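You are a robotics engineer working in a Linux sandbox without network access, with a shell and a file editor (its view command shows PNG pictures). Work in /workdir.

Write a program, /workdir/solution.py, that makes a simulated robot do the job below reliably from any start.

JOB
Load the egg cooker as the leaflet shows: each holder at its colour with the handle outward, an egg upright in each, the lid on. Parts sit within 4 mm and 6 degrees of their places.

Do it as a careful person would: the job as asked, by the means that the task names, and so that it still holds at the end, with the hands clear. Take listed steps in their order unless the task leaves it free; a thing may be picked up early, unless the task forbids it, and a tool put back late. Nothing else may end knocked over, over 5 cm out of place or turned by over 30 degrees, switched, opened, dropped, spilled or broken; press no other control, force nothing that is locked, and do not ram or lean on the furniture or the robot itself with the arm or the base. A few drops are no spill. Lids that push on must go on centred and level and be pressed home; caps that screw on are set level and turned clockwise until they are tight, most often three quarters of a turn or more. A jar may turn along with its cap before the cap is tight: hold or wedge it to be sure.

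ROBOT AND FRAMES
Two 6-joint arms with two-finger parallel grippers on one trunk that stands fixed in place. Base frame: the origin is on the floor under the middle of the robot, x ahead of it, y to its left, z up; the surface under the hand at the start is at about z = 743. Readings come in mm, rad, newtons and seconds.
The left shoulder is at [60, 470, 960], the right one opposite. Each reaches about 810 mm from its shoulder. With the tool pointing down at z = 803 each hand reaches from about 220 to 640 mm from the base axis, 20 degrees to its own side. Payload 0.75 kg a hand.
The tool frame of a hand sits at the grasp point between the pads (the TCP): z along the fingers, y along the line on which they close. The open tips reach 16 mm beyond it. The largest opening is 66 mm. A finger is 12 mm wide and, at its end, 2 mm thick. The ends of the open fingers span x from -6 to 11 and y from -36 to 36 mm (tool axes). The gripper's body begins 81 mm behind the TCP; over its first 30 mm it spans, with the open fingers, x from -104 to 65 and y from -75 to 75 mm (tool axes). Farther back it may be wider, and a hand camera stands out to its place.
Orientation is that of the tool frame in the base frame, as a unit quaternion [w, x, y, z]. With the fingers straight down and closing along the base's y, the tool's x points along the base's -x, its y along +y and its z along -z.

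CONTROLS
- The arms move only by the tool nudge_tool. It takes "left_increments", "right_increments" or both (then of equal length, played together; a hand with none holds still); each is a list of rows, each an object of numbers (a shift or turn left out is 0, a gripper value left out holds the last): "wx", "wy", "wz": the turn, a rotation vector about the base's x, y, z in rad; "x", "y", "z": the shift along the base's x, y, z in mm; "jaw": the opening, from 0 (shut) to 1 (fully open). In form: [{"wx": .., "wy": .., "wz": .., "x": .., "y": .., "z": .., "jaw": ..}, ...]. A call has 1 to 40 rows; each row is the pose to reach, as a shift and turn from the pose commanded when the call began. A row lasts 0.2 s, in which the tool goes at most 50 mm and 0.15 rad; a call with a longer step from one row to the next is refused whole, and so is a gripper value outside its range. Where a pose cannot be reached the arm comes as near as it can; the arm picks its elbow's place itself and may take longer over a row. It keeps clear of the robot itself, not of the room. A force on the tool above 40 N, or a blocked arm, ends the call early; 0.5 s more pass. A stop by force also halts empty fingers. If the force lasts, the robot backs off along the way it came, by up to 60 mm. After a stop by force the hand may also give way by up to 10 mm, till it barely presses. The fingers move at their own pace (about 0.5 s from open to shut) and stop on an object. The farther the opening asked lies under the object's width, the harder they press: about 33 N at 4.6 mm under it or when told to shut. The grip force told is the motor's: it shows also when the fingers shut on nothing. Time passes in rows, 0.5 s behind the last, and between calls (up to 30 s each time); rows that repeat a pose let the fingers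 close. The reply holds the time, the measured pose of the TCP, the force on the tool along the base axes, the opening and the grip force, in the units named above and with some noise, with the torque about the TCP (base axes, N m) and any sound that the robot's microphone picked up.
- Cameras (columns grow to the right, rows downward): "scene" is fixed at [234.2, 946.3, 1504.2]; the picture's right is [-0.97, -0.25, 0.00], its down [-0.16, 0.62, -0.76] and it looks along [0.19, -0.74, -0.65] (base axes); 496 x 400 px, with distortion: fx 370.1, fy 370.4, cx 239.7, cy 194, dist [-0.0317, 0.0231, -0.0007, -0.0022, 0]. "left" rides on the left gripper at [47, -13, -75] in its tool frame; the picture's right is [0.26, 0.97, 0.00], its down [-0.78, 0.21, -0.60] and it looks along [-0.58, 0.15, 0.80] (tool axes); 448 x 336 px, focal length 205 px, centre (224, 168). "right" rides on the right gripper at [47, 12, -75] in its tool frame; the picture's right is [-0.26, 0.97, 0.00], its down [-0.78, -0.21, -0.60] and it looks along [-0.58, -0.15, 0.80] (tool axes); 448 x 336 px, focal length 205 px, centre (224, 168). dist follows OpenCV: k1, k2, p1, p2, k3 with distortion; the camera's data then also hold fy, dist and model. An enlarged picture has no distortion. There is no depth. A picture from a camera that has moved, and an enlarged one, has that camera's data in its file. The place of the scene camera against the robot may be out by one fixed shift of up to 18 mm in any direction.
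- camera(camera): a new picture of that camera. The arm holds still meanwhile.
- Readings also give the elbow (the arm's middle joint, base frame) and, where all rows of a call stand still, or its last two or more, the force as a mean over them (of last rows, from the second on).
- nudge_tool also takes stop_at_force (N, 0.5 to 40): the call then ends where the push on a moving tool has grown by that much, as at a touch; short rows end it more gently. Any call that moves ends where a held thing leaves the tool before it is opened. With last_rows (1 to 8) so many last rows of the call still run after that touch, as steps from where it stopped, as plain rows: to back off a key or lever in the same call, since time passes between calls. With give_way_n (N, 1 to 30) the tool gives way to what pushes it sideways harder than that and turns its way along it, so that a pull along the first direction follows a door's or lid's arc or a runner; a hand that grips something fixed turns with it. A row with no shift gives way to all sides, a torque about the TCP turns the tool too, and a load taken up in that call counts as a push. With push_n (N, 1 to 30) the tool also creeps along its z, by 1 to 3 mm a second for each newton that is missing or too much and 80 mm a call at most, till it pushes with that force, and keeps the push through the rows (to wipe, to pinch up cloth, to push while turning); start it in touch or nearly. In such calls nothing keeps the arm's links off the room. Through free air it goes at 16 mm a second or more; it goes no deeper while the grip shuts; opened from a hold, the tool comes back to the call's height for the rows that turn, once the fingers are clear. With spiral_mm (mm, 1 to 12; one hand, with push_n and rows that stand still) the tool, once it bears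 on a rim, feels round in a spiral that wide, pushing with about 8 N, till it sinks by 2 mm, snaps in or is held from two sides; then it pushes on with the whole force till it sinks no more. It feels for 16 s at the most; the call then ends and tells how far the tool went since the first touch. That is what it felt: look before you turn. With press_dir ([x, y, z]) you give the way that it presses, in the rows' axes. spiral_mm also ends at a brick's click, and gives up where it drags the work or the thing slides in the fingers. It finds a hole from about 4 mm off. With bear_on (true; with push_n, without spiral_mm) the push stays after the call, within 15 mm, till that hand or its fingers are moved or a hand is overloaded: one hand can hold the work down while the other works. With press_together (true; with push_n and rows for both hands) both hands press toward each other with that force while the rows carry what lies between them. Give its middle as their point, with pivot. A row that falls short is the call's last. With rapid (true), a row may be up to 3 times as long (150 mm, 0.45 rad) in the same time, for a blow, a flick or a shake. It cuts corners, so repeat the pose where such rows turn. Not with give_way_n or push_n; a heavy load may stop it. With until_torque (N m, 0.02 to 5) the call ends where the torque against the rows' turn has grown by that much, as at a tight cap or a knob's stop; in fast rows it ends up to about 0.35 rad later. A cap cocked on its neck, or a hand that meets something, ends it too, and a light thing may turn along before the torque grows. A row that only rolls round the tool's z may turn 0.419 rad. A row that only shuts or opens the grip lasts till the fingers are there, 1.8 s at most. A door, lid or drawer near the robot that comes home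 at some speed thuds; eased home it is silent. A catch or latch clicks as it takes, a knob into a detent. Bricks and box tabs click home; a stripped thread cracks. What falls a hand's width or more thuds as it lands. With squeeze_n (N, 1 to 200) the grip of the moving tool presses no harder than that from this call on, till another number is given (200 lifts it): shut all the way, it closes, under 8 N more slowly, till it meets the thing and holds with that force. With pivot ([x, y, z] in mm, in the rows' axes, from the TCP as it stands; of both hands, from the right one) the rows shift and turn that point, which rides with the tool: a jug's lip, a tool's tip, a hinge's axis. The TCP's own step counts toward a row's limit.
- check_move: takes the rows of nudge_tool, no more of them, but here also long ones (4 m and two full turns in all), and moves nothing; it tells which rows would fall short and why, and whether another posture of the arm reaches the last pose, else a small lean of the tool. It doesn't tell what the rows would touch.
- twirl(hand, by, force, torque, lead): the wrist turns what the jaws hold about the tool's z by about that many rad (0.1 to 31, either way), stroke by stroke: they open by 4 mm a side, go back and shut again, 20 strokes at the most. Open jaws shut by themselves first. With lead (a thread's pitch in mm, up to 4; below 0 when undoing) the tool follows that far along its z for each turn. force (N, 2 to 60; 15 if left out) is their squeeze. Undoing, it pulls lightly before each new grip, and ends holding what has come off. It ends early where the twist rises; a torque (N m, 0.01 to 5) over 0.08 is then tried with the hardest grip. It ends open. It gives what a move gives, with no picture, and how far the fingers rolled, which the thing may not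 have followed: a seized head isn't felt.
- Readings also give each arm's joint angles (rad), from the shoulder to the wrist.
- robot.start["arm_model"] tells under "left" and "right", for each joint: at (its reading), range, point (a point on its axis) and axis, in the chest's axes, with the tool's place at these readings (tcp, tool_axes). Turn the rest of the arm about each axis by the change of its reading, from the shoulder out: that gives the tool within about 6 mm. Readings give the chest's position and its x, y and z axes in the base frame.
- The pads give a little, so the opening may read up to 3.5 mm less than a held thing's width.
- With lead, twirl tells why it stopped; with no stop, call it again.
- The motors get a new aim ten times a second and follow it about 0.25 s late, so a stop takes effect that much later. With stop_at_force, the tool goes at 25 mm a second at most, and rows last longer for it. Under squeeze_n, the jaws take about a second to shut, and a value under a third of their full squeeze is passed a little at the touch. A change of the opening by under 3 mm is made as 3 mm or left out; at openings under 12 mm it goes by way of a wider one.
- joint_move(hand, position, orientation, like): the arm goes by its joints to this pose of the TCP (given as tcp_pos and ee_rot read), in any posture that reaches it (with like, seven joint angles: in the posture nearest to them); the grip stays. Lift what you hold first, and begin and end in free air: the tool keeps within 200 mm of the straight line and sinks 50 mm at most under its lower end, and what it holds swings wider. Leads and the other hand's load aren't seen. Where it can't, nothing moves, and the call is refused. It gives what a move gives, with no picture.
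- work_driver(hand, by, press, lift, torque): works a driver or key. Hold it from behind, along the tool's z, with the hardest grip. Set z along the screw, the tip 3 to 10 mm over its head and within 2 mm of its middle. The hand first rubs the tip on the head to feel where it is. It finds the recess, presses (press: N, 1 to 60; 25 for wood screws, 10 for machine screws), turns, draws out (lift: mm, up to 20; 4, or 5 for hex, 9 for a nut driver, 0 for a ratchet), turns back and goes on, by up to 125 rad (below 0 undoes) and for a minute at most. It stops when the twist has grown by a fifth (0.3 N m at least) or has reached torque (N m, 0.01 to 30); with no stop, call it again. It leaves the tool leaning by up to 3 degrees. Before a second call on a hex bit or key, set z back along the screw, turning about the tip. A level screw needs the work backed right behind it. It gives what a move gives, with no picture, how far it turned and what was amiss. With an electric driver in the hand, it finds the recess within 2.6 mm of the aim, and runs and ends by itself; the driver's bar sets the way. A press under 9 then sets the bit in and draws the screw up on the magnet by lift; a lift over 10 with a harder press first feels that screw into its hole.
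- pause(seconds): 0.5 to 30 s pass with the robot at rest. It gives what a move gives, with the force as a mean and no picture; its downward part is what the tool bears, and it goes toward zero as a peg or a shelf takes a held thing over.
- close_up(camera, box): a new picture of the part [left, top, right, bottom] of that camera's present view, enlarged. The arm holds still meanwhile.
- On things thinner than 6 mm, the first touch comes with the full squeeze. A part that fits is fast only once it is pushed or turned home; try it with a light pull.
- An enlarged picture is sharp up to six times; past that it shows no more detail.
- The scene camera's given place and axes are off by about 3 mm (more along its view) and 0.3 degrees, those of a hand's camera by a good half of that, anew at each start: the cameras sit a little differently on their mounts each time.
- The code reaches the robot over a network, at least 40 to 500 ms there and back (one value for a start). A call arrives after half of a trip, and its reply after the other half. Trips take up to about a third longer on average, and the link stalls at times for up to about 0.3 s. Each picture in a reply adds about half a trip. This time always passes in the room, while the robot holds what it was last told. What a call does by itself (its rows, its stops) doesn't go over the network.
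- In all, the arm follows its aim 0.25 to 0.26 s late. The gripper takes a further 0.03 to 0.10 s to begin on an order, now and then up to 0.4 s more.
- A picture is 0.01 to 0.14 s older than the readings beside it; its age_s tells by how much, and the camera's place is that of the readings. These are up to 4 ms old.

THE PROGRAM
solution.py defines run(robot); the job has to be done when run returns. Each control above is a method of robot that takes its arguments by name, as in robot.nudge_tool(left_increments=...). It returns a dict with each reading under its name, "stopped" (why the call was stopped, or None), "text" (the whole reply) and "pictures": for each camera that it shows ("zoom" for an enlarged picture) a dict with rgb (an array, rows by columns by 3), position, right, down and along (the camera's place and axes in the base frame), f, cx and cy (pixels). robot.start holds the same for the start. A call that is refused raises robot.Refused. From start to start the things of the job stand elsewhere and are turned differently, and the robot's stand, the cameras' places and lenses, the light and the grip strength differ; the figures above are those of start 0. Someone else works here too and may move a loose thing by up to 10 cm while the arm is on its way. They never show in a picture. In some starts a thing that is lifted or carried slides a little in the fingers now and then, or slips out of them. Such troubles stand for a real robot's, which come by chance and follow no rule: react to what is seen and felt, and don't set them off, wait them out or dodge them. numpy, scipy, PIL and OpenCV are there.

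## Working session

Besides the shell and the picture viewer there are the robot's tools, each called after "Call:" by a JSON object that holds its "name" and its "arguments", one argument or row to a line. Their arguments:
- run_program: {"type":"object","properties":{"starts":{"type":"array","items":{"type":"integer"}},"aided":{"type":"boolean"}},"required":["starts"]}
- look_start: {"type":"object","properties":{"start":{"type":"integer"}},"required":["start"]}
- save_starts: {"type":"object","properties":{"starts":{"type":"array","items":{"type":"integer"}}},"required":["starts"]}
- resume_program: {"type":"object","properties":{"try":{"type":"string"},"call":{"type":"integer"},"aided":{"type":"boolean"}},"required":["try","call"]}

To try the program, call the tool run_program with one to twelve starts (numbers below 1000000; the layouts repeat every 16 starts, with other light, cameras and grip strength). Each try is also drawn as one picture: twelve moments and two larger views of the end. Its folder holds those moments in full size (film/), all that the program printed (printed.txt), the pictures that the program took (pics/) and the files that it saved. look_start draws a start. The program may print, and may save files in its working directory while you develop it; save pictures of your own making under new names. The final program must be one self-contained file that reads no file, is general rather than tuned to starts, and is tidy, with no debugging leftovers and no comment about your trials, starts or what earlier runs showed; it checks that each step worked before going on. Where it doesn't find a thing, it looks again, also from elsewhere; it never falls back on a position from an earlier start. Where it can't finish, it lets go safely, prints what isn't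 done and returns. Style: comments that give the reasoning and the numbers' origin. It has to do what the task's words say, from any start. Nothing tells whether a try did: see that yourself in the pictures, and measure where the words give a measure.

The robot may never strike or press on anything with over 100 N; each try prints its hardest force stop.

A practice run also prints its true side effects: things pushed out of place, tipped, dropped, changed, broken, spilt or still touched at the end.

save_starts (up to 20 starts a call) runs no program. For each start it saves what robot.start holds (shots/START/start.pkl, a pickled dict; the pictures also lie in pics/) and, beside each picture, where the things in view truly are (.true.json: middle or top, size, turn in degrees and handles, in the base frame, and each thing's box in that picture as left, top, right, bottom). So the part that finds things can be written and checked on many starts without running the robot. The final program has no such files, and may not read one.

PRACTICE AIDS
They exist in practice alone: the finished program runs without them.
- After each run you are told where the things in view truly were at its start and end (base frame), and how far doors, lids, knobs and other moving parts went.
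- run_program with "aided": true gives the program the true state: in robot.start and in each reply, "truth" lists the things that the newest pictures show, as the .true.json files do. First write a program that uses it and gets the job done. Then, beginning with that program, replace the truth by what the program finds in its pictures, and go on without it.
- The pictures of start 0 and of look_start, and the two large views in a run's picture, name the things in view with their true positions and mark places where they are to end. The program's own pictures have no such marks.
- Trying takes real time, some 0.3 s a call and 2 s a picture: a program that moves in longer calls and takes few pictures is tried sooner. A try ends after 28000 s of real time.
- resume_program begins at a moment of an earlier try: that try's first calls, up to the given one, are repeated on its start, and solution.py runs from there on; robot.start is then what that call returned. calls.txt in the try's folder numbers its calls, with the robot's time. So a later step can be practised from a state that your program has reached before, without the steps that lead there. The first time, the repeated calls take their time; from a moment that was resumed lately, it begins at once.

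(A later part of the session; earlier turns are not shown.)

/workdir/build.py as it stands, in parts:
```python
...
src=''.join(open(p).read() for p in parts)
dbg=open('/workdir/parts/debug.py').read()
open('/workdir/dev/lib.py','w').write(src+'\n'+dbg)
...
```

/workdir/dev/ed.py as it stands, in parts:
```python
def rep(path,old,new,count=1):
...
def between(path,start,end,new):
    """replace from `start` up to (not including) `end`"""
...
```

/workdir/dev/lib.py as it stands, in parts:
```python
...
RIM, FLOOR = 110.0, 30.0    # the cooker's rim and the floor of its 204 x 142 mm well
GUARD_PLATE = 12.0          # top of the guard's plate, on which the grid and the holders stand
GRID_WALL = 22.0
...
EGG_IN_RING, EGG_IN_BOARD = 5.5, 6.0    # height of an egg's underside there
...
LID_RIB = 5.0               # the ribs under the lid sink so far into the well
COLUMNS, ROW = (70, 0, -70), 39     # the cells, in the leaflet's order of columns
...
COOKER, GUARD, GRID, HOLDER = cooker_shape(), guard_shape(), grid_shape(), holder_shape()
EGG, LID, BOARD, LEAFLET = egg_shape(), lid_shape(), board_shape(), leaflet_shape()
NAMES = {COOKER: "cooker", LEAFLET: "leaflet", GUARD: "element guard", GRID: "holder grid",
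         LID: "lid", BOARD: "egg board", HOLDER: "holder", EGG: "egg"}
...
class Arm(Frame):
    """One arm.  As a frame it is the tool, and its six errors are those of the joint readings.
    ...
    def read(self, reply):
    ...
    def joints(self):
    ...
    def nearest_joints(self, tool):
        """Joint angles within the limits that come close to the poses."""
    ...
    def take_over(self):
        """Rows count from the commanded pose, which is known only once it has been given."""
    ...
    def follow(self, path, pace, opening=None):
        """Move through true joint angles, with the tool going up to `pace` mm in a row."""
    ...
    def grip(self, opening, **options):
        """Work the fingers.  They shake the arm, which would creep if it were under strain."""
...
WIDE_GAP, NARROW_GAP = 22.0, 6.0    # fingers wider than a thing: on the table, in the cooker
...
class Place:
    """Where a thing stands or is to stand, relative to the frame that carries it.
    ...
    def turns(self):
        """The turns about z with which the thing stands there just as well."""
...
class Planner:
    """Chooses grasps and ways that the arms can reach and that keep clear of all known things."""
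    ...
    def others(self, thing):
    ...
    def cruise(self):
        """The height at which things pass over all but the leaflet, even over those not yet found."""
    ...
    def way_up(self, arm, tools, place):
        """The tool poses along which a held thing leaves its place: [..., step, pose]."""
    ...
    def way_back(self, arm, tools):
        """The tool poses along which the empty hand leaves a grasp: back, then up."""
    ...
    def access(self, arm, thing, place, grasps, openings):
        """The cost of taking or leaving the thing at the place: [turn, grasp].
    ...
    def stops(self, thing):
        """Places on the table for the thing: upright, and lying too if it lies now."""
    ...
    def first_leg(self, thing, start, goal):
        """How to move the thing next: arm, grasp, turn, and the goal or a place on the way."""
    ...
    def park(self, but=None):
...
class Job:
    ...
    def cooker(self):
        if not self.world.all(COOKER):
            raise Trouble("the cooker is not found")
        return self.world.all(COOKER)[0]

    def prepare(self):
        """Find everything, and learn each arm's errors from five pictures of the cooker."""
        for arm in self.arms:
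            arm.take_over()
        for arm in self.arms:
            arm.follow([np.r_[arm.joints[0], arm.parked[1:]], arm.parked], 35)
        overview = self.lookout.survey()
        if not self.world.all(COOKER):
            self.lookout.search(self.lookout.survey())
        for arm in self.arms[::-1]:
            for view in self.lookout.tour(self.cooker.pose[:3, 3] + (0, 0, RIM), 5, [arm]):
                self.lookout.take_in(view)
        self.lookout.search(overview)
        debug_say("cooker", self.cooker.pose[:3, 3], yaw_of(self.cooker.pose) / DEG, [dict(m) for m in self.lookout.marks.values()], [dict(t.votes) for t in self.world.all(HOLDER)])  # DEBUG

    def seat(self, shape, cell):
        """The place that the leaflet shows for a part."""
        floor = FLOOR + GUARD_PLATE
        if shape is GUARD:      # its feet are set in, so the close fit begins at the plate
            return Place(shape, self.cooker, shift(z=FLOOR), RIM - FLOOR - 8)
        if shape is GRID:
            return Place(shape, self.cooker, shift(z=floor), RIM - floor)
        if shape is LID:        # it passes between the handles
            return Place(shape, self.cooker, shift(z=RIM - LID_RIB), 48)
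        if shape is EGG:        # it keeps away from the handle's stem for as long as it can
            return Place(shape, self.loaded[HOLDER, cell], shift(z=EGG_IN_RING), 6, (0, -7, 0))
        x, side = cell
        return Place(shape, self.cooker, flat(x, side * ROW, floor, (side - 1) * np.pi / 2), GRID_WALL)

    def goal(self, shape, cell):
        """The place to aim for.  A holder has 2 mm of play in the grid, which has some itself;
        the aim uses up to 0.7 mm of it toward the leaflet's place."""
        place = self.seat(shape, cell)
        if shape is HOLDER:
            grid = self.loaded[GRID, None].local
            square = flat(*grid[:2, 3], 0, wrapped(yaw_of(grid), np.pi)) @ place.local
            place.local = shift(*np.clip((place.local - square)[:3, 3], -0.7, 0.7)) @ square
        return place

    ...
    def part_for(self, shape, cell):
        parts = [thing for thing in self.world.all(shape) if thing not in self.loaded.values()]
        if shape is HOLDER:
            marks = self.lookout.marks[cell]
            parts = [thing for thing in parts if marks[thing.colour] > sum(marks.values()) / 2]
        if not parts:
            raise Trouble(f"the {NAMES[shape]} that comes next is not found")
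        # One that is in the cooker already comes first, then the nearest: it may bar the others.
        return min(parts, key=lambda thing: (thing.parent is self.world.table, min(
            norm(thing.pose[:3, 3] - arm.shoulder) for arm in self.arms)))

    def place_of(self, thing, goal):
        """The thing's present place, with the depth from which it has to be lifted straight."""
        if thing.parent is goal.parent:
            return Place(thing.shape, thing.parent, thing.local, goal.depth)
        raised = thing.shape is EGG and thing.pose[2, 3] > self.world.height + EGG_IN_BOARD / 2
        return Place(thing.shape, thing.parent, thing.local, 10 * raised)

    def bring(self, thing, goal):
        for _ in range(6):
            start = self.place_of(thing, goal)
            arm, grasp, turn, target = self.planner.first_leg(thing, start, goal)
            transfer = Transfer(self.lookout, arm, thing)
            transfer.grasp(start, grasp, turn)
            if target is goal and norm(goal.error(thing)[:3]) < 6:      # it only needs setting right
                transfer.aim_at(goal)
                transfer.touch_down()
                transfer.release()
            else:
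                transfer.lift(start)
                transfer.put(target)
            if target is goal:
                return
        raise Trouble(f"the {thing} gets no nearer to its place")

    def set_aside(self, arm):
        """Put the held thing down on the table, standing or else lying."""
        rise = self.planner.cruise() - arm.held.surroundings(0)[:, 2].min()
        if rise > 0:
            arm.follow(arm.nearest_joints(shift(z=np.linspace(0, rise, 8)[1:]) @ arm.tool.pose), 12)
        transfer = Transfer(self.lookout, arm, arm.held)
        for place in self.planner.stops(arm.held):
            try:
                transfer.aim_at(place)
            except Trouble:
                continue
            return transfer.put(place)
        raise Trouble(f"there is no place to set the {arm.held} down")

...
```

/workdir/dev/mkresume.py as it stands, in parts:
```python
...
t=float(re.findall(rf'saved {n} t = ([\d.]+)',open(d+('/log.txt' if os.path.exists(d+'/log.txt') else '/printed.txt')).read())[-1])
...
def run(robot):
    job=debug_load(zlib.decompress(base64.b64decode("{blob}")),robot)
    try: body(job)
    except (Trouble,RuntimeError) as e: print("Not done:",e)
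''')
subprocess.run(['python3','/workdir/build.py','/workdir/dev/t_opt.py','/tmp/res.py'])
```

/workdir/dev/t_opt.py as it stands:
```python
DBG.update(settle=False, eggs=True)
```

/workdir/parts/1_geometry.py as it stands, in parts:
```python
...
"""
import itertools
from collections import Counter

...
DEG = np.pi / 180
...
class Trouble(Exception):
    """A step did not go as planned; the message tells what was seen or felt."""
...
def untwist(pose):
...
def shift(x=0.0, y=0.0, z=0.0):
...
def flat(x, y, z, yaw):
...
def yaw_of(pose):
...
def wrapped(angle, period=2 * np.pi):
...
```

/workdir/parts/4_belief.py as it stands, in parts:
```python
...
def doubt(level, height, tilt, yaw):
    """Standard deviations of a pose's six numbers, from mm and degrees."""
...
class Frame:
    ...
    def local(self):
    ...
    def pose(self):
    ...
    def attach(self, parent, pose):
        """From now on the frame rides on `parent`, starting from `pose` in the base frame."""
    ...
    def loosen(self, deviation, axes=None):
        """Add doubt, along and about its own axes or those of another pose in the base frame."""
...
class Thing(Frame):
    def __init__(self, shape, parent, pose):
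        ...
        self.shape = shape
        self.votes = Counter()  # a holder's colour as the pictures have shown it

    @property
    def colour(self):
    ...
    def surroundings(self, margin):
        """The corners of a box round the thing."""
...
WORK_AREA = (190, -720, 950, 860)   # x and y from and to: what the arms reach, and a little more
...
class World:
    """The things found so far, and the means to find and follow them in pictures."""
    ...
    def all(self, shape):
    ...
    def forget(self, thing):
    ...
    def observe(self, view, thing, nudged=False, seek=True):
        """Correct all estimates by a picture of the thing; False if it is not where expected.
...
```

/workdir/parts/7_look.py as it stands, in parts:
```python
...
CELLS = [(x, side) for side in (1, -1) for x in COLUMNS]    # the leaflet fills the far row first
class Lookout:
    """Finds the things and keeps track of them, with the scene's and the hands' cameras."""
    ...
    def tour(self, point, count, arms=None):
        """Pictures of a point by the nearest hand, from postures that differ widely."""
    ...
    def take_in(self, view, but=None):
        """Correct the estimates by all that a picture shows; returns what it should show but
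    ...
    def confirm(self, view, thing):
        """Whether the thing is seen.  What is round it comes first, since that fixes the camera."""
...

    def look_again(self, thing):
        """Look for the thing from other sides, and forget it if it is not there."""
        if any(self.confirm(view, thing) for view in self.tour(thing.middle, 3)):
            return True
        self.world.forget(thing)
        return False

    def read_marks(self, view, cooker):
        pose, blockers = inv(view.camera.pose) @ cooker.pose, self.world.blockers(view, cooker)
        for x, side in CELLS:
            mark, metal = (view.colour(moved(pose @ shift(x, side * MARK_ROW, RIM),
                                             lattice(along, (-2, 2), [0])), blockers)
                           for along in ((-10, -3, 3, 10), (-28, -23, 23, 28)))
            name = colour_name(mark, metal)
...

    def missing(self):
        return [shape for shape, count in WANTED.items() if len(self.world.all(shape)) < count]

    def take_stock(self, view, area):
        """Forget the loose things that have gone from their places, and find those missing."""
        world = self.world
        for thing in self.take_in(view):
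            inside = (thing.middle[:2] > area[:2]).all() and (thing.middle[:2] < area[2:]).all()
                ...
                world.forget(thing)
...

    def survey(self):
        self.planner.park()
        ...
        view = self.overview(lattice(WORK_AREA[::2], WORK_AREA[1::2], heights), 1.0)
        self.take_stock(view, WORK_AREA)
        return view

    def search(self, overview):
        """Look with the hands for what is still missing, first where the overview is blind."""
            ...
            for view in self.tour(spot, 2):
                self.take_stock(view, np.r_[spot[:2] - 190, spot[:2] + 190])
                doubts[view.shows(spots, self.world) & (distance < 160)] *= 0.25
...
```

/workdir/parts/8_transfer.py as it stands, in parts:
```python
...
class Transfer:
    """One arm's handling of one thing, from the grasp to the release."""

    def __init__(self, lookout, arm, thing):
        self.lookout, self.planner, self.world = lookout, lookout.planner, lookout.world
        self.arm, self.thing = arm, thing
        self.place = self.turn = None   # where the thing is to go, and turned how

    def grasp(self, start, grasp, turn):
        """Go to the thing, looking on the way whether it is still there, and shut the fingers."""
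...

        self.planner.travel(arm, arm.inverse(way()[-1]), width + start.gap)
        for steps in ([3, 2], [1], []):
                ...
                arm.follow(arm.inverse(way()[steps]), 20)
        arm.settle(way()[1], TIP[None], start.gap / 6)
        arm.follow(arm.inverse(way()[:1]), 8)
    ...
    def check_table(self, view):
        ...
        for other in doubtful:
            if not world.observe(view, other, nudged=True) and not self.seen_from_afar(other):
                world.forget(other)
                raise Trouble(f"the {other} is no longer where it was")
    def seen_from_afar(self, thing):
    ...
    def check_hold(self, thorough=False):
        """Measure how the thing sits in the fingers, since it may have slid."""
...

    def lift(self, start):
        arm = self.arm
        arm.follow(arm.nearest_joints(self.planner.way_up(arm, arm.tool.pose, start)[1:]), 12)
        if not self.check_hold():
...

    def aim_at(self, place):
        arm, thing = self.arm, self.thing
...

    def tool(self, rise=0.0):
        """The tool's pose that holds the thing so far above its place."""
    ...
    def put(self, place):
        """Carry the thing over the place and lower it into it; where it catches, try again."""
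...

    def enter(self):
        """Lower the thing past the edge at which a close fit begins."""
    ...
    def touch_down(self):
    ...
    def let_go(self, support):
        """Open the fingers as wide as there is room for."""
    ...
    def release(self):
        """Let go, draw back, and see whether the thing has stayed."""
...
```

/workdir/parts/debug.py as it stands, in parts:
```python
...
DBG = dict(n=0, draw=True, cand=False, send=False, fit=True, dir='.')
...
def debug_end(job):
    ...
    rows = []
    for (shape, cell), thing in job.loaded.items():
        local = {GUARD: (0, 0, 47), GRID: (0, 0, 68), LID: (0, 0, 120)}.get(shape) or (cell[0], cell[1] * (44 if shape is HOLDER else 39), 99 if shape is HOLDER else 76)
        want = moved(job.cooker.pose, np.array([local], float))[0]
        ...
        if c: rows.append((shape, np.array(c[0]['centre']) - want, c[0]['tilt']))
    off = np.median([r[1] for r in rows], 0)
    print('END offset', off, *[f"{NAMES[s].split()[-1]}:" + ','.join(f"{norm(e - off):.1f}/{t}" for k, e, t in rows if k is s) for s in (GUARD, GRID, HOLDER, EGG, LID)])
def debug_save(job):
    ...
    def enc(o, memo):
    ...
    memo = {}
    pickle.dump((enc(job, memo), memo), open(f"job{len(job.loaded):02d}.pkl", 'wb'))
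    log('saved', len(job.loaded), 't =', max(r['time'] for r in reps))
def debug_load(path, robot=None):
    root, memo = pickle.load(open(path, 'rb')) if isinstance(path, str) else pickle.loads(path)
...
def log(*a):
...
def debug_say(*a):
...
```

```bash
cd /workdir && cat > parts/9_job.py <<'EOF'

# ------------------------------------------------------------------------------------- the job

# A step is a kind of part and its cell.  The leaflet orders the stages, but not the steps within
# one.  Holders stay in the later stages because their neighbours and the eggs may nudge them.
HOLDERS, EGGS = ([(shape, cell) for cell in CELLS] for shape in (HOLDER, EGG))
STAGES = [[(GUARD, None)], [(GRID, None)], HOLDERS[:3], HOLDERS, HOLDERS + EGGS, [(LID, None)]]
# The share of the tolerance beyond which a part is taken up, for each round over a stage.  The
# first rounds keep a quarter for the error of measuring; the later ones are for mishaps.
ROUNDS = (0.75, 0.75, 0.75, 1, 1, 1.25, 1.25, 1.25)


class Job:
    def __init__(self, robot):
        self.world = World()
        self.arms = [Arm(robot, self.world, side) for side in ("left", "right")]
        self.planner = Planner(self.world, self.arms)
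        self.lookout = Lookout(robot, self.planner)
        self.transfer = None    # the one that is under way

    @property
    def cooker(self):
        if not self.world.all(COOKER):
            raise Trouble("the cooker is not found")
        return self.world.all(COOKER)[0]

    def prepare(self):
        """Find everything, and learn each arm's errors from five pictures of the cooker."""
        for arm in self.arms:
            arm.take_over()
        for arm in self.arms:
            arm.follow([np.r_[arm.joints[0], arm.parked[1:]], arm.parked], 35)
        overview = self.lookout.survey()
        if not self.world.all(COOKER):
            self.lookout.search(self.lookout.survey())
        for arm in self.arms[::-1]:
            for view in self.lookout.tour(self.cooker.pose[:3, 3] + (0, 0, RIM), 5, [arm]):
                self.lookout.take_in(view)
        self.lookout.search(overview)
        debug_say("cooker", self.cooker.pose[:3, 3], yaw_of(self.cooker.pose) / DEG, [dict(m) for m in self.lookout.marks.values()], [dict(t.votes) for t in self.world.all(HOLDER)])  # DEBUG
        debug_save(self)  # DEBUG

    def part(self, shape, cell):
        """The part for a step, or None if none is known."""
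        parts = self.world.all(shape)
        if shape is HOLDER:
            parts = [part for part in parts if part.colour == self.lookout.mark(cell)]
        if shape is EGG:
            holder = self.part(HOLDER, cell)
            parts = [part for part in parts if part.parent in (self.world.table, holder)]
        # An egg that is in this holder already; or else the nearest, since it may bar the others.
        return min(parts, default=None, key=lambda part: (
            part.parent is self.world.table, part.tries,
            min(norm(part.middle - arm.shoulder) for arm in self.arms)))

    def loaded(self, shape, cell):
        """The step's part if it is in the cooker, or else None."""
        part = self.part(shape, cell)
        return part if part and isinstance(part.parent, Thing) else None

    def seat(self, shape, cell):
        """The place that the leaflet shows for a part."""
        floor = FLOOR + GUARD_PLATE
        if shape is GUARD:      # its feet are set in, so the close fit begins at the plate
            return Place(shape, self.cooker, shift(z=FLOOR), RIM - FLOOR - 8)
        if shape is GRID:
            return Place(shape, self.cooker, shift(z=floor), RIM - floor)
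        if shape is LID:        # it passes between the handles
            return Place(shape, self.cooker, shift(z=RIM - LID_RIB), 48)
        if shape is HOLDER:
            x, side = cell
            outward = flat(x, side * ROW, floor, (side - 1) * np.pi / 2)
            return Place(shape, self.cooker, outward, GRID_WALL)
        if not self.loaded(HOLDER, cell):
            raise Trouble("the holder for this egg is not in the cooker")
        # An egg keeps away from the handle's stem for as long as it can.
        return Place(shape, self.loaded(HOLDER, cell), shift(z=EGG_IN_RING), 6, (0, -7, 0))

    def goal(self, shape, cell):
        """The place to aim for.  A holder has 2 mm of play in the grid, which has some itself;
        the aim uses up to 0.7 mm of it toward the leaflet's place."""
        place, grid = self.seat(shape, cell), self.loaded(GRID, None)
        if shape is HOLDER and grid:
            square = flat(*grid.local[:2, 3], 0, wrapped(yaw_of(grid.local), np.pi)) @ place.local
            place.local = shift(*np.clip((place.local - square)[:3, 3], -0.7, 0.7)) @ square
        return place

    def misfit(self, step):
        """How much of the tolerance of 4 mm and 6 degrees the step's part uses up."""
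        part = self.loaded(*step)
        if not part:
            return np.inf
        error = self.seat(*step).error(part)
        # An egg's outline tells its tilt only to about 3 degrees.
        return max(norm(error[:3]) / 4, norm(error[3:]) / (9 if part.shape is EGG else 6))

    def place_of(self, thing, goal):
        """The thing's present place, with the depth from which it has to be lifted straight."""
        if thing.parent is goal.parent:
            return Place(thing.shape, thing.parent, thing.local, goal.depth)
        raised = thing.shape is EGG and thing.pose[2, 3] > self.world.height + EGG_IN_BOARD / 2
        return Place(thing.shape, thing.parent, thing.local, 10 * raised)

    def bring(self, step):
        """Bring a part to its place, by way of the table where one grasp does not serve."""
        thing, goal = self.part(*step), self.goal(*step)
        if not thing:
            raise Trouble(f"{self.describe(step)} is not found")
        thing.tries += 1
        for _ in range(6):
            start = self.place_of(thing, goal)
            arm, grasp, turn, target = self.planner.first_leg(thing, start, goal)
            self.transfer = Transfer(self.lookout, arm, thing, start)
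            self.transfer.grasp(grasp, turn)
            if target is goal and norm(goal.error(thing)[:3]) < 6:
                self.transfer.set_right(goal)
            else:
                self.transfer.lift()
                self.transfer.put(target)
            self.transfer = None
            debug_save(self)  # DEBUG
            if target is goal:
                debug_say("misfit", self.describe(step), round(self.misfit(step), 2), self.seat(*step).error(thing))  # DEBUG
                return
        raise Trouble(f"the {thing} gets no nearer to its place")

    def review(self, stage):
        """Measure anew, from three sides, how the parts of a stage sit."""
        for part in filter(None, (self.loaded(*step) for step in stage)):
            part.loosen(doubt(0.2, 0.2, 1, 0) if part.shape is EGG else doubt(1, 0.3, 0.3, 1))
        for view in self.lookout.tour(self.cooker.pose[:3, 3] + (0, 0, RIM), 3):
            self.lookout.take_in(view)
        for step in stage:  # DEBUG
            debug_say("review", self.describe(step), round(self.misfit(step), 2), self.loaded(*step) and self.seat(*step).error(self.loaded(*step)))  # DEBUG

    def recover(self):
        """Free the hand, find out anew where things are, and look closely at the doubtful ones."""
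        if self.transfer:
            self.transfer.abandon()
            self.transfer = None
        settled = [thing for thing in self.world.things
                   if not thing.tries or thing.parent is not self.world.table]
        self.lookout.search(self.lookout.survey())
        for spot in [thing.middle for thing in self.world.things if thing not in settled]:
            for view in self.lookout.tour(spot, 3):
                self.lookout.take_stock(view, spot)

    def attempt(self, action, *arguments):
        """Carry out an action, and recover if it meets with trouble."""
        for _ in range(5):
            try:
                return action(*arguments)
            except Trouble as trouble:
                print("Trouble:", trouble)
                debug_say("TROUBLE", trouble)  # DEBUG
                action, arguments = self.recover, ()
        raise Trouble("one trouble follows another")

    def load(self):
        for stage in STAGES:
            if debug_skip(self, stage): continue  # DEBUG
            for allowed in ROUNDS:
                amiss = [step for step in stage if self.misfit(step) > allowed]
                if not amiss:
                    break
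                for step in amiss:
                    self.attempt(self.bring, step)
                self.attempt(self.review, stage)
            if max(map(self.misfit, stage)) > 2.5:
                raise Trouble("nothing more may go in while a part is out of its place")

    def describe(self, step):
        shape, cell = step
        return f"the {NAMES[shape]}" + (f" for the {self.lookout.mark(cell)} mark" if cell else "")

    def finish(self):
        """Leave the hands empty and clear, and tell what is not done."""
        try:
            if self.transfer:
                self.transfer.give_up()
            self.planner.park()
        except Trouble as trouble:
            print("Not parked:", trouble)
        steps = dict.fromkeys(itertools.chain(*STAGES))
        undone = [self.describe(step) for step in steps if self.misfit(step) > 1]
        print("Not in place: " + ", ".join(undone) if undone else "The egg cooker is loaded.")
        debug_end(self)  # DEBUG


def run(robot):
    job = Job(robot)
    try:
        job.attempt(job.prepare)
        job.load()
    except Trouble as trouble:
        print("Giving up:", trouble)
    job.finish()
EOF
cat > /tmp/e.py <<'EOF'
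import sys; sys.path.insert(0,'/workdir/dev')
from ed import *
rep('4_belief.py','''        self.votes = Counter()  # a holder's colour as the pictures have shown it
''','''        self.votes = Counter()  # a holder's colour as the pictures have shown it
        self.tries = 0          # how often the robot has set about moving it
''')
# lookout
rep('7_look.py','''    def look_again(self, thing):
        """Look for the thing from other sides, and forget it if it is not there."""
        if any(self.confirm(view, thing) for view in self.tour(thing.middle, 3)):
            return True
        self.world.forget(thing)
        return False
''','''    def look_again(self, thing):
        """Look for the thing from other sides, and forget it if it is not there.

        Only the table is searched for forgotten things, so in the cooker each look is wider.
        """
        in_cooker = isinstance(thing.parent, Thing)
        for view in self.tour(thing.middle, 6 if in_cooker else 2):
            if self.confirm(view, thing):
                return True
            thing.loosen(in_cooker * doubt(4, 5, 10, 6), shift(*thing.middle))
        self.world.forget(thing)
        return False
''')
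rep('7_look.py','''    def missing(self):''','''    def mark(self, cell):
        return max(self.marks[cell], key=self.marks[cell].get, default="unread")

    def missing(self):''')
rep('7_look.py','''    def take_stock(self, view, area):
        """Forget the loose things that have gone from their places, and find those missing."""
        world = self.world
''','''    def take_stock(self, view, spot=None):
        """Round a spot, or else everywhere: forget what has gone, and find what is missing."""
        world = self.world
        area = WORK_AREA if spot is None else np.r_[spot[:2] - 190, spot[:2] + 190]
''')
rep('7_look.py','self.take_stock(view, WORK_AREA)','self.take_stock(view)')
rep('7_look.py','self.take_stock(view, np.r_[spot[:2] - 190, spot[:2] + 190])','self.take_stock(view, spot)')
# transfer
rep('8_transfer.py','''    def __init__(self, lookout, arm, thing):''','''    def __init__(self, lookout, arm, thing, start):''')
rep('8_transfer.py','''        self.place = self.turn = None   # where the thing is to go, and turned how

    def grasp(self, start, grasp, turn):''','''        self.place, self.turn = start, np.eye(4)    # whence the thing comes, later where it goes

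    def grasp(self, grasp, turn):''')
rep('8_transfer.py','width + start.gap)','width + self.place.gap)')
rep('8_transfer.py','start.gap / 6','self.place.gap / 6')
rep('8_transfer.py','''            if not world.observe(view, other, nudged=True) and not self.seen_from_afar(other):
''','''            seen = world.observe(view, other, nudged=True) or self.seen_from_afar(other)
            if not seen and other.parent is world.table:
''')
rep('8_transfer.py','''    def lift(self, start):
        arm = self.arm
        arm.follow(arm.nearest_joints(self.planner.way_up(arm, arm.tool.pose, start)[1:]), 12)''','''    def lift(self):
        arm = self.arm
        arm.follow(arm.nearest_joints(self.planner.way_up(arm, arm.tool.pose, self.place)[1:]), 12)''')
rep('8_transfer.py','''    def enter(self):''','''    def set_right(self, place):
        """Correct a thing that is in its place already, without taking it out."""
        self.aim_at(place)
        if not self.touch_down():
            raise Trouble(f"the {self.thing} does not go down into its place")
        self.release()

    def enter(self):''')
s=open('/workdir/parts/8_transfer.py').read().rstrip('\n')+'''

    def abandon(self):
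        """After a trouble: put down what the hand still holds, and get clear."""
        arm, thing, place = self.arm, self.thing, self.place
        if arm.held:
            arm.grip(0)
            if arm.opening > 2:
                return self.set_aside()
            arm.held = None
            if place.in_cooker and norm(place.error(thing)[:2]) < 15:   # it may have fallen in
                thing.attach(place.parent, place.pose @ self.turn)
                thing.loosen(doubt(3, 3, 6, 3), shift(*thing.middle))
                self.get_clear()
                return self.lookout.look_again(thing)
            self.world.forget(thing)
        self.get_clear()

    def set_aside(self):
        """Lift the thing straight out and put it on the table, standing or else lying."""
        arm = self.arm
        rise = self.planner.cruise() - self.thing.surroundings(0)[:, 2].min()
        if rise > 0:
            arm.follow(arm.nearest_joints(shift(z=np.linspace(0, rise, 8)[1:]) @ arm.tool.pose), 12)
        self.check_hold(thorough=True)
        for place in self.planner.stops(self.thing):
            if np.isfinite(self.costs(place).min()):
                return self.put(place)
        raise Trouble(f"there is no place to set the {self.thing} down")

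    def get_clear(self):
        arm = self.arm
        if arm.tool.pose[2, 3] < self.planner.cruise() + 10:
            arm.grip(arm.opening + NARROW_GAP)
            arm.follow(arm.nearest_joints(self.planner.way_back(arm, arm.tool.pose)[1:]), 15)

    def give_up(self):
        """As a last resort, lower the thing where it is until something bears it, and let go."""
        arm = self.arm
        if arm.held:
            drop = self.thing.surroundings(0)[:, 2].min() - self.world.height
            with contextlib.suppress(Trouble):
                for tool in shift(z=-np.arange(0, drop + 3, 3)) @ arm.tool.pose:
                    arm.follow(arm.nearest_joints(tool[None]), 3)
                    if arm.tool.pose[2, 3] > tool[2, 3] + 4:
                        break
            self.let_go(self.world.table)
        self.get_clear()

'''
open('/workdir/parts/8_transfer.py','w').write(s)
between('8_transfer.py','    def aim_at(self, place):','    def tool(self','''    def costs(self, place):
        """The cost of each turn with which the thing, as it is held, can be left at the place."""
        return self.planner.access(self.arm, self.thing, place, inv(self.thing.local)[None],
                                   self.arm.opening + place.gap)[:, 0]

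    def aim_at(self, place):
        # Of turns that are equally good, take the one that is nearest.
        swing = norm(untwist(inv(place.pose @ place.turns()) @ self.thing.pose)[:, 3:], axis=1)
        costs = self.costs(place) + 0.02 * swing
        debug_say("put costs", costs.min())  # DEBUG
        if not np.isfinite(costs.min()):
            raise Trouble(f"the {self.thing} does not fit its place as it is held")
        self.place, self.turn = place, place.turns()[costs.argmin()]

''')
rep('1_geometry.py','import itertools\n','import contextlib\nimport itertools\n')
# debug
rep('debug.py','''    for (shape, cell), thing in job.loaded.items():
''','''    for shape, cell in dict.fromkeys(itertools.chain(*STAGES)):
        if not job.loaded(shape, cell): continue
''')
rep('debug.py','''    off = np.median''','''    if not rows: return
    off = np.median''')
rep('debug.py','''    pickle.dump((enc(job, memo), memo), open(f"job{len(job.loaded):02d}.pkl", 'wb'))
    log('saved', len(job.loaded), 't =', max(r['time'] for r in reps))
''','''    DBG['saved'] = DBG.get('saved', -1) + 1
    pickle.dump((enc(job, memo), memo), open(f"job{DBG['saved']:02d}.pkl", 'wb'))
    log('saved', DBG['saved'], 't =', max(r['time'] for r in reps))
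def debug_skip(job, stage):
    later = STAGES[STAGES.index(stage) + 1:]
    return any(job.loaded(*s) for l in later for s in l if s not in stage)
''')
rep('/workdir/dev/mkresume.py','''    except (Trouble,RuntimeError) as e: print("Not done:",e)
''','''    except (Trouble,RuntimeError) as e: print("Not done:",e)
    job.finish()
''')
EOF
python3 /tmp/e.py && sed -i 's/eggs=True/eggs=False/' dev/t_opt.py && python3 build.py dev/t_opt.py && cat dev/layouts.py dev/off7.py dev/off11.py
```

```text
2030 lines
import json,glob
def layout(s):
    seen=[]
    for f in sorted(glob.glob(f'/workdir/shots/{s}/pics/*.true.json')):
        for t in json.load(open(f))['things']:
            if not any(t['centre']==u['centre'] for u in seen): seen.append(t)
    return seen
if __name__=='__main__':
  for s in range(16):
    L=layout(s)
    print(s, '; '.join(f"{t['name'].replace(' egg holder','').split()[-1][:6]} {t['centre'][0]:.0f},{t['centre'][1]:.0f}/{t['yaw']:.0f}" for t in sorted(L,key=lambda t:t['name']) if t['name']!='brown egg'), '| eggs',[(round(t['centre'][0]),round(t['centre'][1])) for t in L if t['name']=='brown egg'])
from lib import *
DBG['screen']=True
for s in (2,5,7):
    job=debug_load(f'../runs/022_start{s}/job01.pkl');pl=job.planner;w=job.world;arm=job.arms[0]
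    print('==',s,[(str(t),t.pose[:2,3].round().tolist(),round(yaw_of(t.pose)/DEG)) for t in w.things if t.shape in (COOKER,LEAFLET,GRID,LID)],w.height)
    th=w.all(GRID)[0];place=job.place_of(th,job.place_for(GRID,None));G=GRASPS[GRID]
    tools=place.pose@place.turns()[:,None]@G.poses
    lifted=pl.way_up(arm,tools,place);back=pl.way_back(arm,tools)
    for t in range(2):
      for g in range(len(G.poses)):
        j=arm.inverse(tools[t,g])
        wr=norm(tools[t,g][:3,3]-HAND_LENGTH*tools[t,g][:3,2]-arm.shoulder)
        if wr<612:
            print(t,G.widths[g],round(180-tilt_of(tools[t,g])/DEG),round(wr),(j*100).round(),arm.allows(arm.inverse(back[t,g]))*1,arm.allows(arm.inverse(lifted[t,g]))*1,arm.room(arm.inverse(back[t,g]),G.widths[g]+22,pl.others(th)).min().round(),G.costs[g].round(1))
print([(G.widths[g],round(np.arcsin(G.poses[g][2,0])/DEG)) for g in range(len(G.poses))])
from lib import *
import sys
HB=Shape(boxes=[box(0,0,19,77,-100,-73),box(0,0,34,45,-104,-95),box(52,0,13,26,-96,-74),box(-88,0,27,27,-138,-93),box(-14,0,28,20,-135,-88)])
HP=[flat(x,s*ROW,42,(s-1)*np.pi/2) for x,s in CELLS]
knobs=np.vstack([moved(p,box_skin(box(0,29,9,6,88,114),6)) for p in HP]);knobs=knobs[(knobs[:,2]>155)|(knobs[:,2]<131)]
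def rooms(T,op):
    f=moved(np.float32(T),np.float32(finger_sections(op,np.arange(16,-73,-4.)).reshape(-1,3)));n=len(T)
    P=f.reshape(-1,3)
    c=COOKER.distance(P).reshape(n,-1).min(1)
    h=np.min([HOLDER.distance(moved(inv(p),P)).reshape(n,-1).min(1) for p in (HP[0],HP[1],HP[3],HP[4])],0)
    k=HB.distance(moved(inv(T),knobs).reshape(-1,3)).reshape(n,-1).min(1)
    return np.c_[c,h,k]
rows=lattice(np.arange(0,360,5),np.arange(-48,49,4),np.arange(-20,21,4))
for up,beyond,side in [(0,1,0),(4,0,0),(8,0,0),(4,0,4)]:
    def G(az,lean,roll): return shift(70,39,47.5+EGG_WAIST+up)@about('z',az*DEG)@about('x',roll*DEG)@about('y',np.pi+lean*DEG)@shift(x=side*np.sign(lean),z=beyond)@shift(*-TIP)
    T=G(*rows.T);ok=(T[:,0,2]>-.1)&(T[:,1,2]>-.1);T=T[ok];R=rows[ok]
    r=rooms(T,46.);m=r.min(1)
    print(up,beyond,side)
    for mr in (0,8,20):
      for lo,hi in ((0,90),(90,180),(180,270),(270,360)):
        k=(np.abs(R[:,2])<=mr)&(R[:,0]>=lo)&(R[:,0]<hi);i=np.argmax(np.where(k,m,-99))
        if m[i]>-2: print('  roll<=',mr,R[i],r[i],(m[k]>2).sum())
```

Call:
{"name": "run_program", "arguments": {
  "starts": [2],
  "aided": true
}}

```text
start 2: the program ran to its end; ended at 2328 s after 1540 calls; force stops 0; side effects: none; picture: runs/026_start2/film.png
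truly, at the start (base frame, mm): element guard middle [362.0, 441.0, 761.0], turned 1.0 degrees; holder grid middle [782.0, 425.0, 770.0], turned -94.0 degrees; red egg holder middle [611.0, -190.0, 801.0], turned 75.0 degrees; brown egg middle [520.0, -278.0, 778.0], turned -94.0 degrees; yellow egg holder middle [397.0, 9.0, 801.0], turned 114.0 degrees; brown egg middle [515.0, -343.0, 778.0], turned -94.0 degrees; green egg holder middle [621.0, -104.0, 801.0], turned 97.0 degrees; brown egg middle [586.0, -282.0, 778.0], turned -94.0 degrees; blue egg holder middle [426.0, -223.0, 801.0], turned -109.0 degrees; brown egg middle [581.0, -348.0, 778.0], turned -94.0 degrees; white egg holder middle [494.0, -35.0, 801.0], turned -95.0 degrees; brown egg middle [773.0, -265.0, 772.0], turned -6.0 degrees; black egg holder middle [474.0, -136.0, 801.0], turned -48.0 degrees; brown egg middle [778.0, -331.0, 772.0], turned 101.0 degrees; cooker lid middle [741.0, 623.0, 760.0], turned 7.0 degrees
truly, at the end (base frame, mm): element guard middle [553.0, 144.0, 791.0], turned 88.0 degrees; holder grid middle [552.0, 144.0, 812.0], turned -92.0 degrees; red egg holder middle [513.0, 215.0, 843.0], turned 88.0 degrees; brown egg middle [590.0, 144.0, 820.0], turned -95.0 degrees; yellow egg holder middle [510.0, 146.0, 843.0], turned 88.0 degrees; brown egg middle [587.0, 72.0, 820.0], turned -113.0 degrees; green egg holder middle [508.0, 77.0, 843.0], turned 89.0 degrees; brown egg middle [513.0, 76.0, 820.0], turned 72.0 degrees; blue egg holder middle [597.0, 212.0, 843.0], turned -92.0 degrees; brown egg middle [593.0, 212.0, 820.0], turned -83.0 degrees; white egg holder middle [595.0, 144.0, 843.0], turned -92.0 degrees; brown egg middle [517.0, 215.0, 820.0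], turned -56.0 degrees; black egg holder middle [592.0, 72.0, 843.0], turned -92.0 degrees; brown egg middle [515.0, 146.0, 820.0], turned 106.0 degrees; cooker lid middle [554.0, 144.0, 864.0], turned -92.0 degrees
The egg cooker is loaded.
END offset [-1.7  2.9  0.3] guard:0.0/0 grid:1.0/0 holder:2.6/0,2.5/0,2.5/0,2.0/0,1.1/0,1.6/0 egg:2.6/4,2.4/1,1.6/1,1.5/3,1.2/0,0.6/3 lid:1.0/0
```

View /workdir/runs/026_start2/film.png

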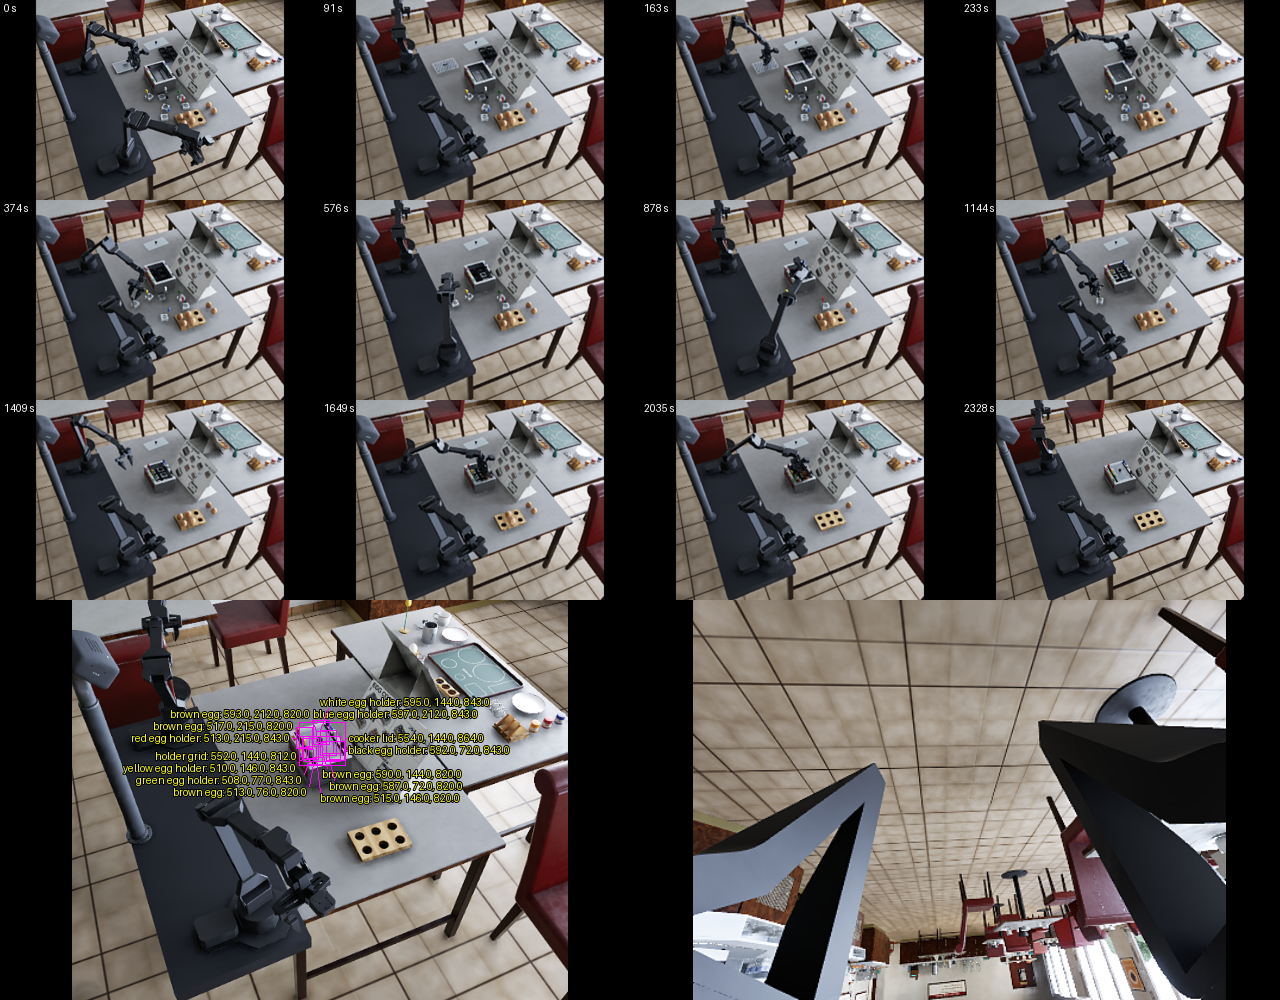

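```bash
cd /workdir && grep -E "plan|misfit|review|absent|forget|TROUBLE|search|cooker \[" runs/026_start2/log.txt | cut -c1-200
```

```text
[14] found cooker [559.6 142.2 799.7] 0
[56] absent lid 0.81 724
[64] absent lid 0.99 924
[69] absent lid 1.0 889
[150] cooker [554.8 140.  743.6] -91.96037446970601 [{'black': 9, 'white': 1}, {'white': 10}, {'blue': 6, 'white': 2}, {'green': 9}, {'yellow': 9}, {'red': 9}] [{'white': np.float64(4.229156686021752)
[150] plan element guard take [ 0. inf] leave [ 0. inf] -> left 0.0 goal lean/roll [6. 0.] w 4 tips [ 0.  0. 20.] 1
[194] misfit the element guard 0.07 [ 0.2  0.   0.1 -0.1 -0.2  0.1]
[225] review the element guard 0.21 [-0.1 -0.1  0.8  0.5 -0.   0. ]
[225] plan holder grid take [2.1 inf] leave [ 0. inf] -> left 4.1 goal lean/roll [-42.   0.] w 44 tips [ 0.   2.7 37. ] 1
[269] misfit the holder grid 0.63 [-1.  -2.3 -0.3 -1.  -0.1  0. ]
[301] review the holder grid 0.66 [-1.5 -2.2  0.3 -0.8 -0.1  0.1]
[301] plan black holder take [0.7 0. ] leave [5.2 inf] -> right 8.5 [275. -15.] lean/roll [-0.  0.] w 12 tips [ 0. 29. 96.] 6
[351] plan black holder take [0. 0.] leave [5.2 inf] -> left 6.0 goal lean/roll [-42.   0.] w 18 tips [ 0.  30.3 96.5] 1
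[418] misfit the holder for the black mark 0.52 [-1.9 -0.9  0.2 -0.6  0.   0.4]
[418] plan white holder take [0.7 0.1] leave [1.3 inf] -> right 4.4 [275. -15.] lean/roll [18.  0.] w 12 tips [-0.6 29.  96.1] 6
[472] plan white holder take [0. 0.] leave [1.3 inf] -> left 1.7 goal lean/roll [-24.   0.] w 18 tips [ 0.  29.8 96.2] 1
[532] misfit the holder for the white mark 0.91 [-1.2 -3.4 -0.2  0.5  0.2  0.3]
[532] plan blue holder take [inf  0.] leave [0.7 inf] -> right 3.6 [275. -15.] lean/roll [-0.  0.] w 12 tips [ 0. 29. 96.] 5
[585] plan blue holder take [0. 0.] leave [0.7 inf] -> left 1.1 goal lean/roll [-18.   0.] w 18 tips [ 0.  29.6 96.1] 1
[650] misfit the holder for the blue mark 0.93 [-0.4 -3.7 -0.3  1.2  0.2  0.2]
[681] review the holder for the black mark 0.6 [-0.7 -2.3  0.3  0.1 -0.2  0.1]
[681] review the holder for the white mark 0.98 [-1.1 -3.7  0.7  0.6 -0.1 -0.1]
[681] review the holder for the blue mark 1.07 [-0.1 -4.2  0.9  1.3  0.3  0.5]
[681] plan white holder take [0.4 inf] leave [1.2 inf] -> left 1.6 goal lean/roll [-24.   0.] w 18 tips [ 0.  29.8 96.2] 1
[705] misfit the holder for the white mark 0.61 [-0.3 -2.4  0.5  0.9  0.2 -0. ]
[705] plan blue holder take [0.4 inf] leave [0.8 inf] -> left 1.1 goal lean/roll [-18.   0.] w 18 tips [ 0.  29.6 96.1] 1
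[724] misfit the holder for the blue mark 0.67 [-1.6 -2.2 -0.1  1.2  0.5  0.5]
[755] review the holder for the black mark 0.46 [-0.4 -1.8 -0.   0.1 -0.3 -0.3]
[755] review the holder for the white mark 0.59 [-0.4 -2.3  0.4  0.8 -0.2 -0.1]
[755] review the holder for the blue mark 0.9 [-1.4 -3.2  0.7  1.4  0.4  0.8]
[755] plan blue holder take [0.4 inf] leave [0.8 inf] -> left 1.1 goal lean/roll [-18.   0.] w 18 tips [ 0.  29.6 96.1] 1
[778] misfit the holder for the blue mark 0.35 [ 0.2 -1.2 -0.7  0.   0.5  0.4]
[809] review the holder for the black mark 0.51 [-0.7 -1.9  0.2  0.1 -0.4 -0.5]
[809] review the holder for the white mark 0.64 [-0.5 -2.4  0.6  0.8 -0.4  0. ]
[809] review the holder for the blue mark 0.79 [ 0.3 -3.1  0.7  0.9  0.5  0.5]
[809] plan blue holder take [0.4 inf] leave [0.8 inf] -> left 1.1 goal lean/roll [-18.   0.] w 18 tips [ 0.  29.6 96.1] 1
[836] misfit the holder for the blue mark 1.07 [-1.  -4.2 -0.3  1.3  0.6  0.5]
[836] plan green holder take [inf 0.4] leave [0.  2.5] -> right 3.2 goal lean/roll [-48.   0.] w 12 tips [ 1.5 29.  96.7] 1
[911] misfit the holder for the green mark inf [ 0.   0.7  0.6 -0.4 -0.2 -0.1]
[911] plan yellow holder take [0. 0.] leave [ 0. 11.] -> left 0.0 goal lean/roll [-0.  0.] w 12 tips [-0. 29. 96.] 1
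[961] misfit the holder for the yellow mark 0.38 [ 0.9  0.5  1.1 -0.   0.4 -0.1]
[961] plan red holder take [inf  0.] leave [ 0. inf] -> right 2.5 [320.   0.] lean/roll [-6.  0.] w 12 tips [ 0.2 29.  96. ] 2
[1006] plan red holder take [0. 0.] leave [ 0. inf] -> left 0.0 goal lean/roll [-0.  0.] w 12 tips [ 0. 29. 96.] 1
[1060] misfit the holder for the red mark 0.29 [-0.2  1.   0.6 -0.  -0.6 -0.7]
[1091] review the holder for the black mark 29.96 [  0.2 -79.4   0.8   0.1  -0.6 179.7]
[1091] review the holder for the white mark 0.73 [-0.3 -2.8  0.9  0.7 -0.2 -0.2]
[1091] review the holder for the blue mark 1.07 [-0.1 -4.2  0.9  0.7  0.4  0.3]
[1091] review the holder for the green mark inf None
[1091] review the holder for the yellow mark 0.23 [0.6 0.1 0.7 0.1 0.1 0. ]
[1091] review the holder for the red mark 0.28 [-0.1  0.6  0.9 -0.1 -0.5 -0.9]
[1091] plan black holder take [0.  0.6] leave [8.2 inf] -> left 11.8 [320.   0.] lean/roll [12.  0.] w 12 tips [-0.4 29.  96. ] 61
[1148] plan green holder take [0. 0.] leave [8.8 inf] -> left 9.8 goal lean/roll [48.  0.] w 18 tips [ 0.  30.5 96.7] 1
[1270] misfit the holder for the black mark 0.67 [-7.8 -6.3 21.4  2.2  6.9 -7.5]
[1270] plan blue holder take [0.4 inf] leave [0.8 inf] -> left 1.1 goal lean/roll [-18.   0.] w 18 tips [ 0.  29.6 96.1] 1
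[1291] misfit the holder for the blue mark 0.5 [-0.1 -1.8  0.9  1.5 -0.1 -0.3]
[1291] plan green holder take [ 3. inf] leave [0.  2.3] -> left 6.4 [320.   0.] lean/roll [42.  0.] w 18 tips [ 0.  30.3 96.5] 7
[1342] plan green holder take [0. 0.] leave [0.  1.3] -> left 0.1 goal lean/roll [-12.   0.] w 12 tips [-0.4 29.  96. ] 1
[1378] misfit the holder for the green mark 0.24 [ 0.9 -0.   0.2  0.2  0.2 -0.4]
[1414] review the holder for the black mark 0.5 [ 1.1 -1.1  1.2 -0.  -0.  -0.5]
[1414] review the holder for the white mark 0.56 [-0.3 -2.1  0.8  0.4 -0.1  0.3]
[1414] review the holder for the blue mark 0.48 [ 0.  -1.9  0.3  1.1  0.3 -0.1]
[1414] review the holder for the green mark 0.19 [ 0.7 -0.   0.2  0.2  0.2 -0.1]
[1414] review the holder for the yellow mark 0.25 [-0.1 -0.9  0.5  0.4 -0.1 -0.2]
[1414] review the holder for the red mark 0.29 [-0.4  0.5  1.   0.1 -0.5 -0.7]
[1414] plan egg take [inf 0.1] leave [3.7 inf] -> right 8.5 [320.   0.] lean/roll [-0.  0.] w 43 tips [ 0.   0.  19.5] 6
[1475] plan egg take [0. 0.] leave [3.6 inf] -> left 6.1 goal lean/roll [-23.4 -12. ] w 43 tips [-1.2  0.6 27.2] 1
[1539] misfit the egg for the black mark 0.19 [-0.1 -0.6  0.4  1.2  0.4  0. ]
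[1539] plan egg take [inf  0.] leave [0.7 inf] -> right 3.7 [320.   0.] lean/roll [-0.  0.] w 43 tips [ 0.   0.  19.5] 2
[1591] plan egg take [0. 0.] leave [0.7 inf] -> left 1.3 goal lean/roll [-12.   0.] w 43 tips [ 0.2  0.  23.5] 1
[1658] misfit the egg for the white mark 0.41 [-0.7 -0.9  1.2 -0.1 -0.5  0. ]
[1658] plan egg take [inf 0.1] leave [3.8 inf] -> right 8.4 [320.   0.] lean/roll [-0.  0.] w 43 tips [ 0.   0.  19.5] 6
[1721] plan egg take [0. 0.] leave [3.8 inf] -> left 5.7 goal lean/roll [-17.6  12. ] w 43 tips [-0.9 -0.6 27.3] 1
[1777] misfit the egg for the blue mark 0.48 [ 0.4  0.5  1.8  1.  -0.  -0. ]
[1777] plan egg take [inf 0.1] leave [9.4 inf] -> right 13.1 [320.   0.] lean/roll [-0.  0.] w 43 tips [ 0.   0.  19.5] 6
[1839] plan egg take [0. 0.] leave [9.6 inf] -> left 11.0 goal lean/roll [6. 6.] w 43 tips [ 0.3 -0.3 27.5] 1
[1907] misfit the egg for the green mark 0.55 [ 0.2 -0.5  2.1  0.1 -1.4 -0. ]
[1907] plan egg take [inf 0.7] leave [ 1. inf] -> right 5.9 [320.   0.] lean/roll [-48.   0.] w 43 tips [ 3.7  0.  21.2] 6
[1981] plan egg take [0. 0.] leave [ 1. inf] -> left 1.9 goal lean/roll [-0.  0.] w 43 tips [ 0.   0.  23.5] 1
[2050] misfit the egg for the yellow mark 0.35 [ 0.  -0.7  1.2  0.8 -0.4 -0. ]
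[2050] plan egg take [inf 1.2] leave [4.7 inf] -> right 11.5 [320.   0.] lean/roll [-48.   0.] w 43 tips [ 0.7  0.  23.8] 6
[2125] plan egg take [0. 0.] leave [4.7 inf] -> left 6.6 goal lean/roll [ 5.9 12. ] w 43 tips [ 0.3 -0.6 27.4] 1
[2195] misfit the egg for the red mark 0.41 [-0.3 -1.5  0.5  0.3  0.3  0. ]
[2229] review the holder for the black mark 0.61 [ 1.2 -1.9  1.   0.1  0.  -0.5]
[2229] review the holder for the white mark 0.55 [-0.8 -2.   0.6  0.7 -0.   0.3]
[2229] review the holder for the blue mark 0.61 [ 0.8 -2.1  0.8  0.8  0.4 -0. ]
[2229] review the holder for the green mark 0.22 [ 0.8 -0.4  0.1  0.3 -0.1  0.4]
[2229] review the holder for the yellow mark 0.21 [-0.1 -0.7  0.5  0.4 -0.   0.1]
[2229] review the holder for the red mark 0.28 [-0.6  0.2  0.9  0.1 -0.3  0.1]
[2229] review the egg for the black mark 0.39 [ 0.  -0.4  1.5  3.1  0.5  0. ]
[2229] review the egg for the white mark 0.53 [-0.3 -0.5  2.1  0.2  0.6  0. ]
[2229] review the egg for the blue mark 0.52 [ 0.1  0.6  2.   0.7 -0.3 -0. ]
[2229] review the egg for the green mark 0.63 [-0.2 -0.8  2.4  0.3 -1.8 -0. ]
[2229] review the egg for the yellow mark 0.41 [ 0.1 -0.5  1.6  0.8 -0.8 -0. ]
[2229] review the egg for the red mark 0.43 [ 0.2 -1.   1.4  0.2  0.5 -0. ]
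[2229] plan lid take [0.3 inf] leave [0.1 inf] -> left 1.0 goal lean/roll [36.  0.] w 22 tips [-2.  -1.2 20.8] 1
[2288] misfit the lid 0.32 [-0.1  0.9  0.9  0.5 -0.2  0.2]
[2320] review the lid 0.22 [ 0.5  0.6  0.4  1.2 -0.3 -0.2]
```

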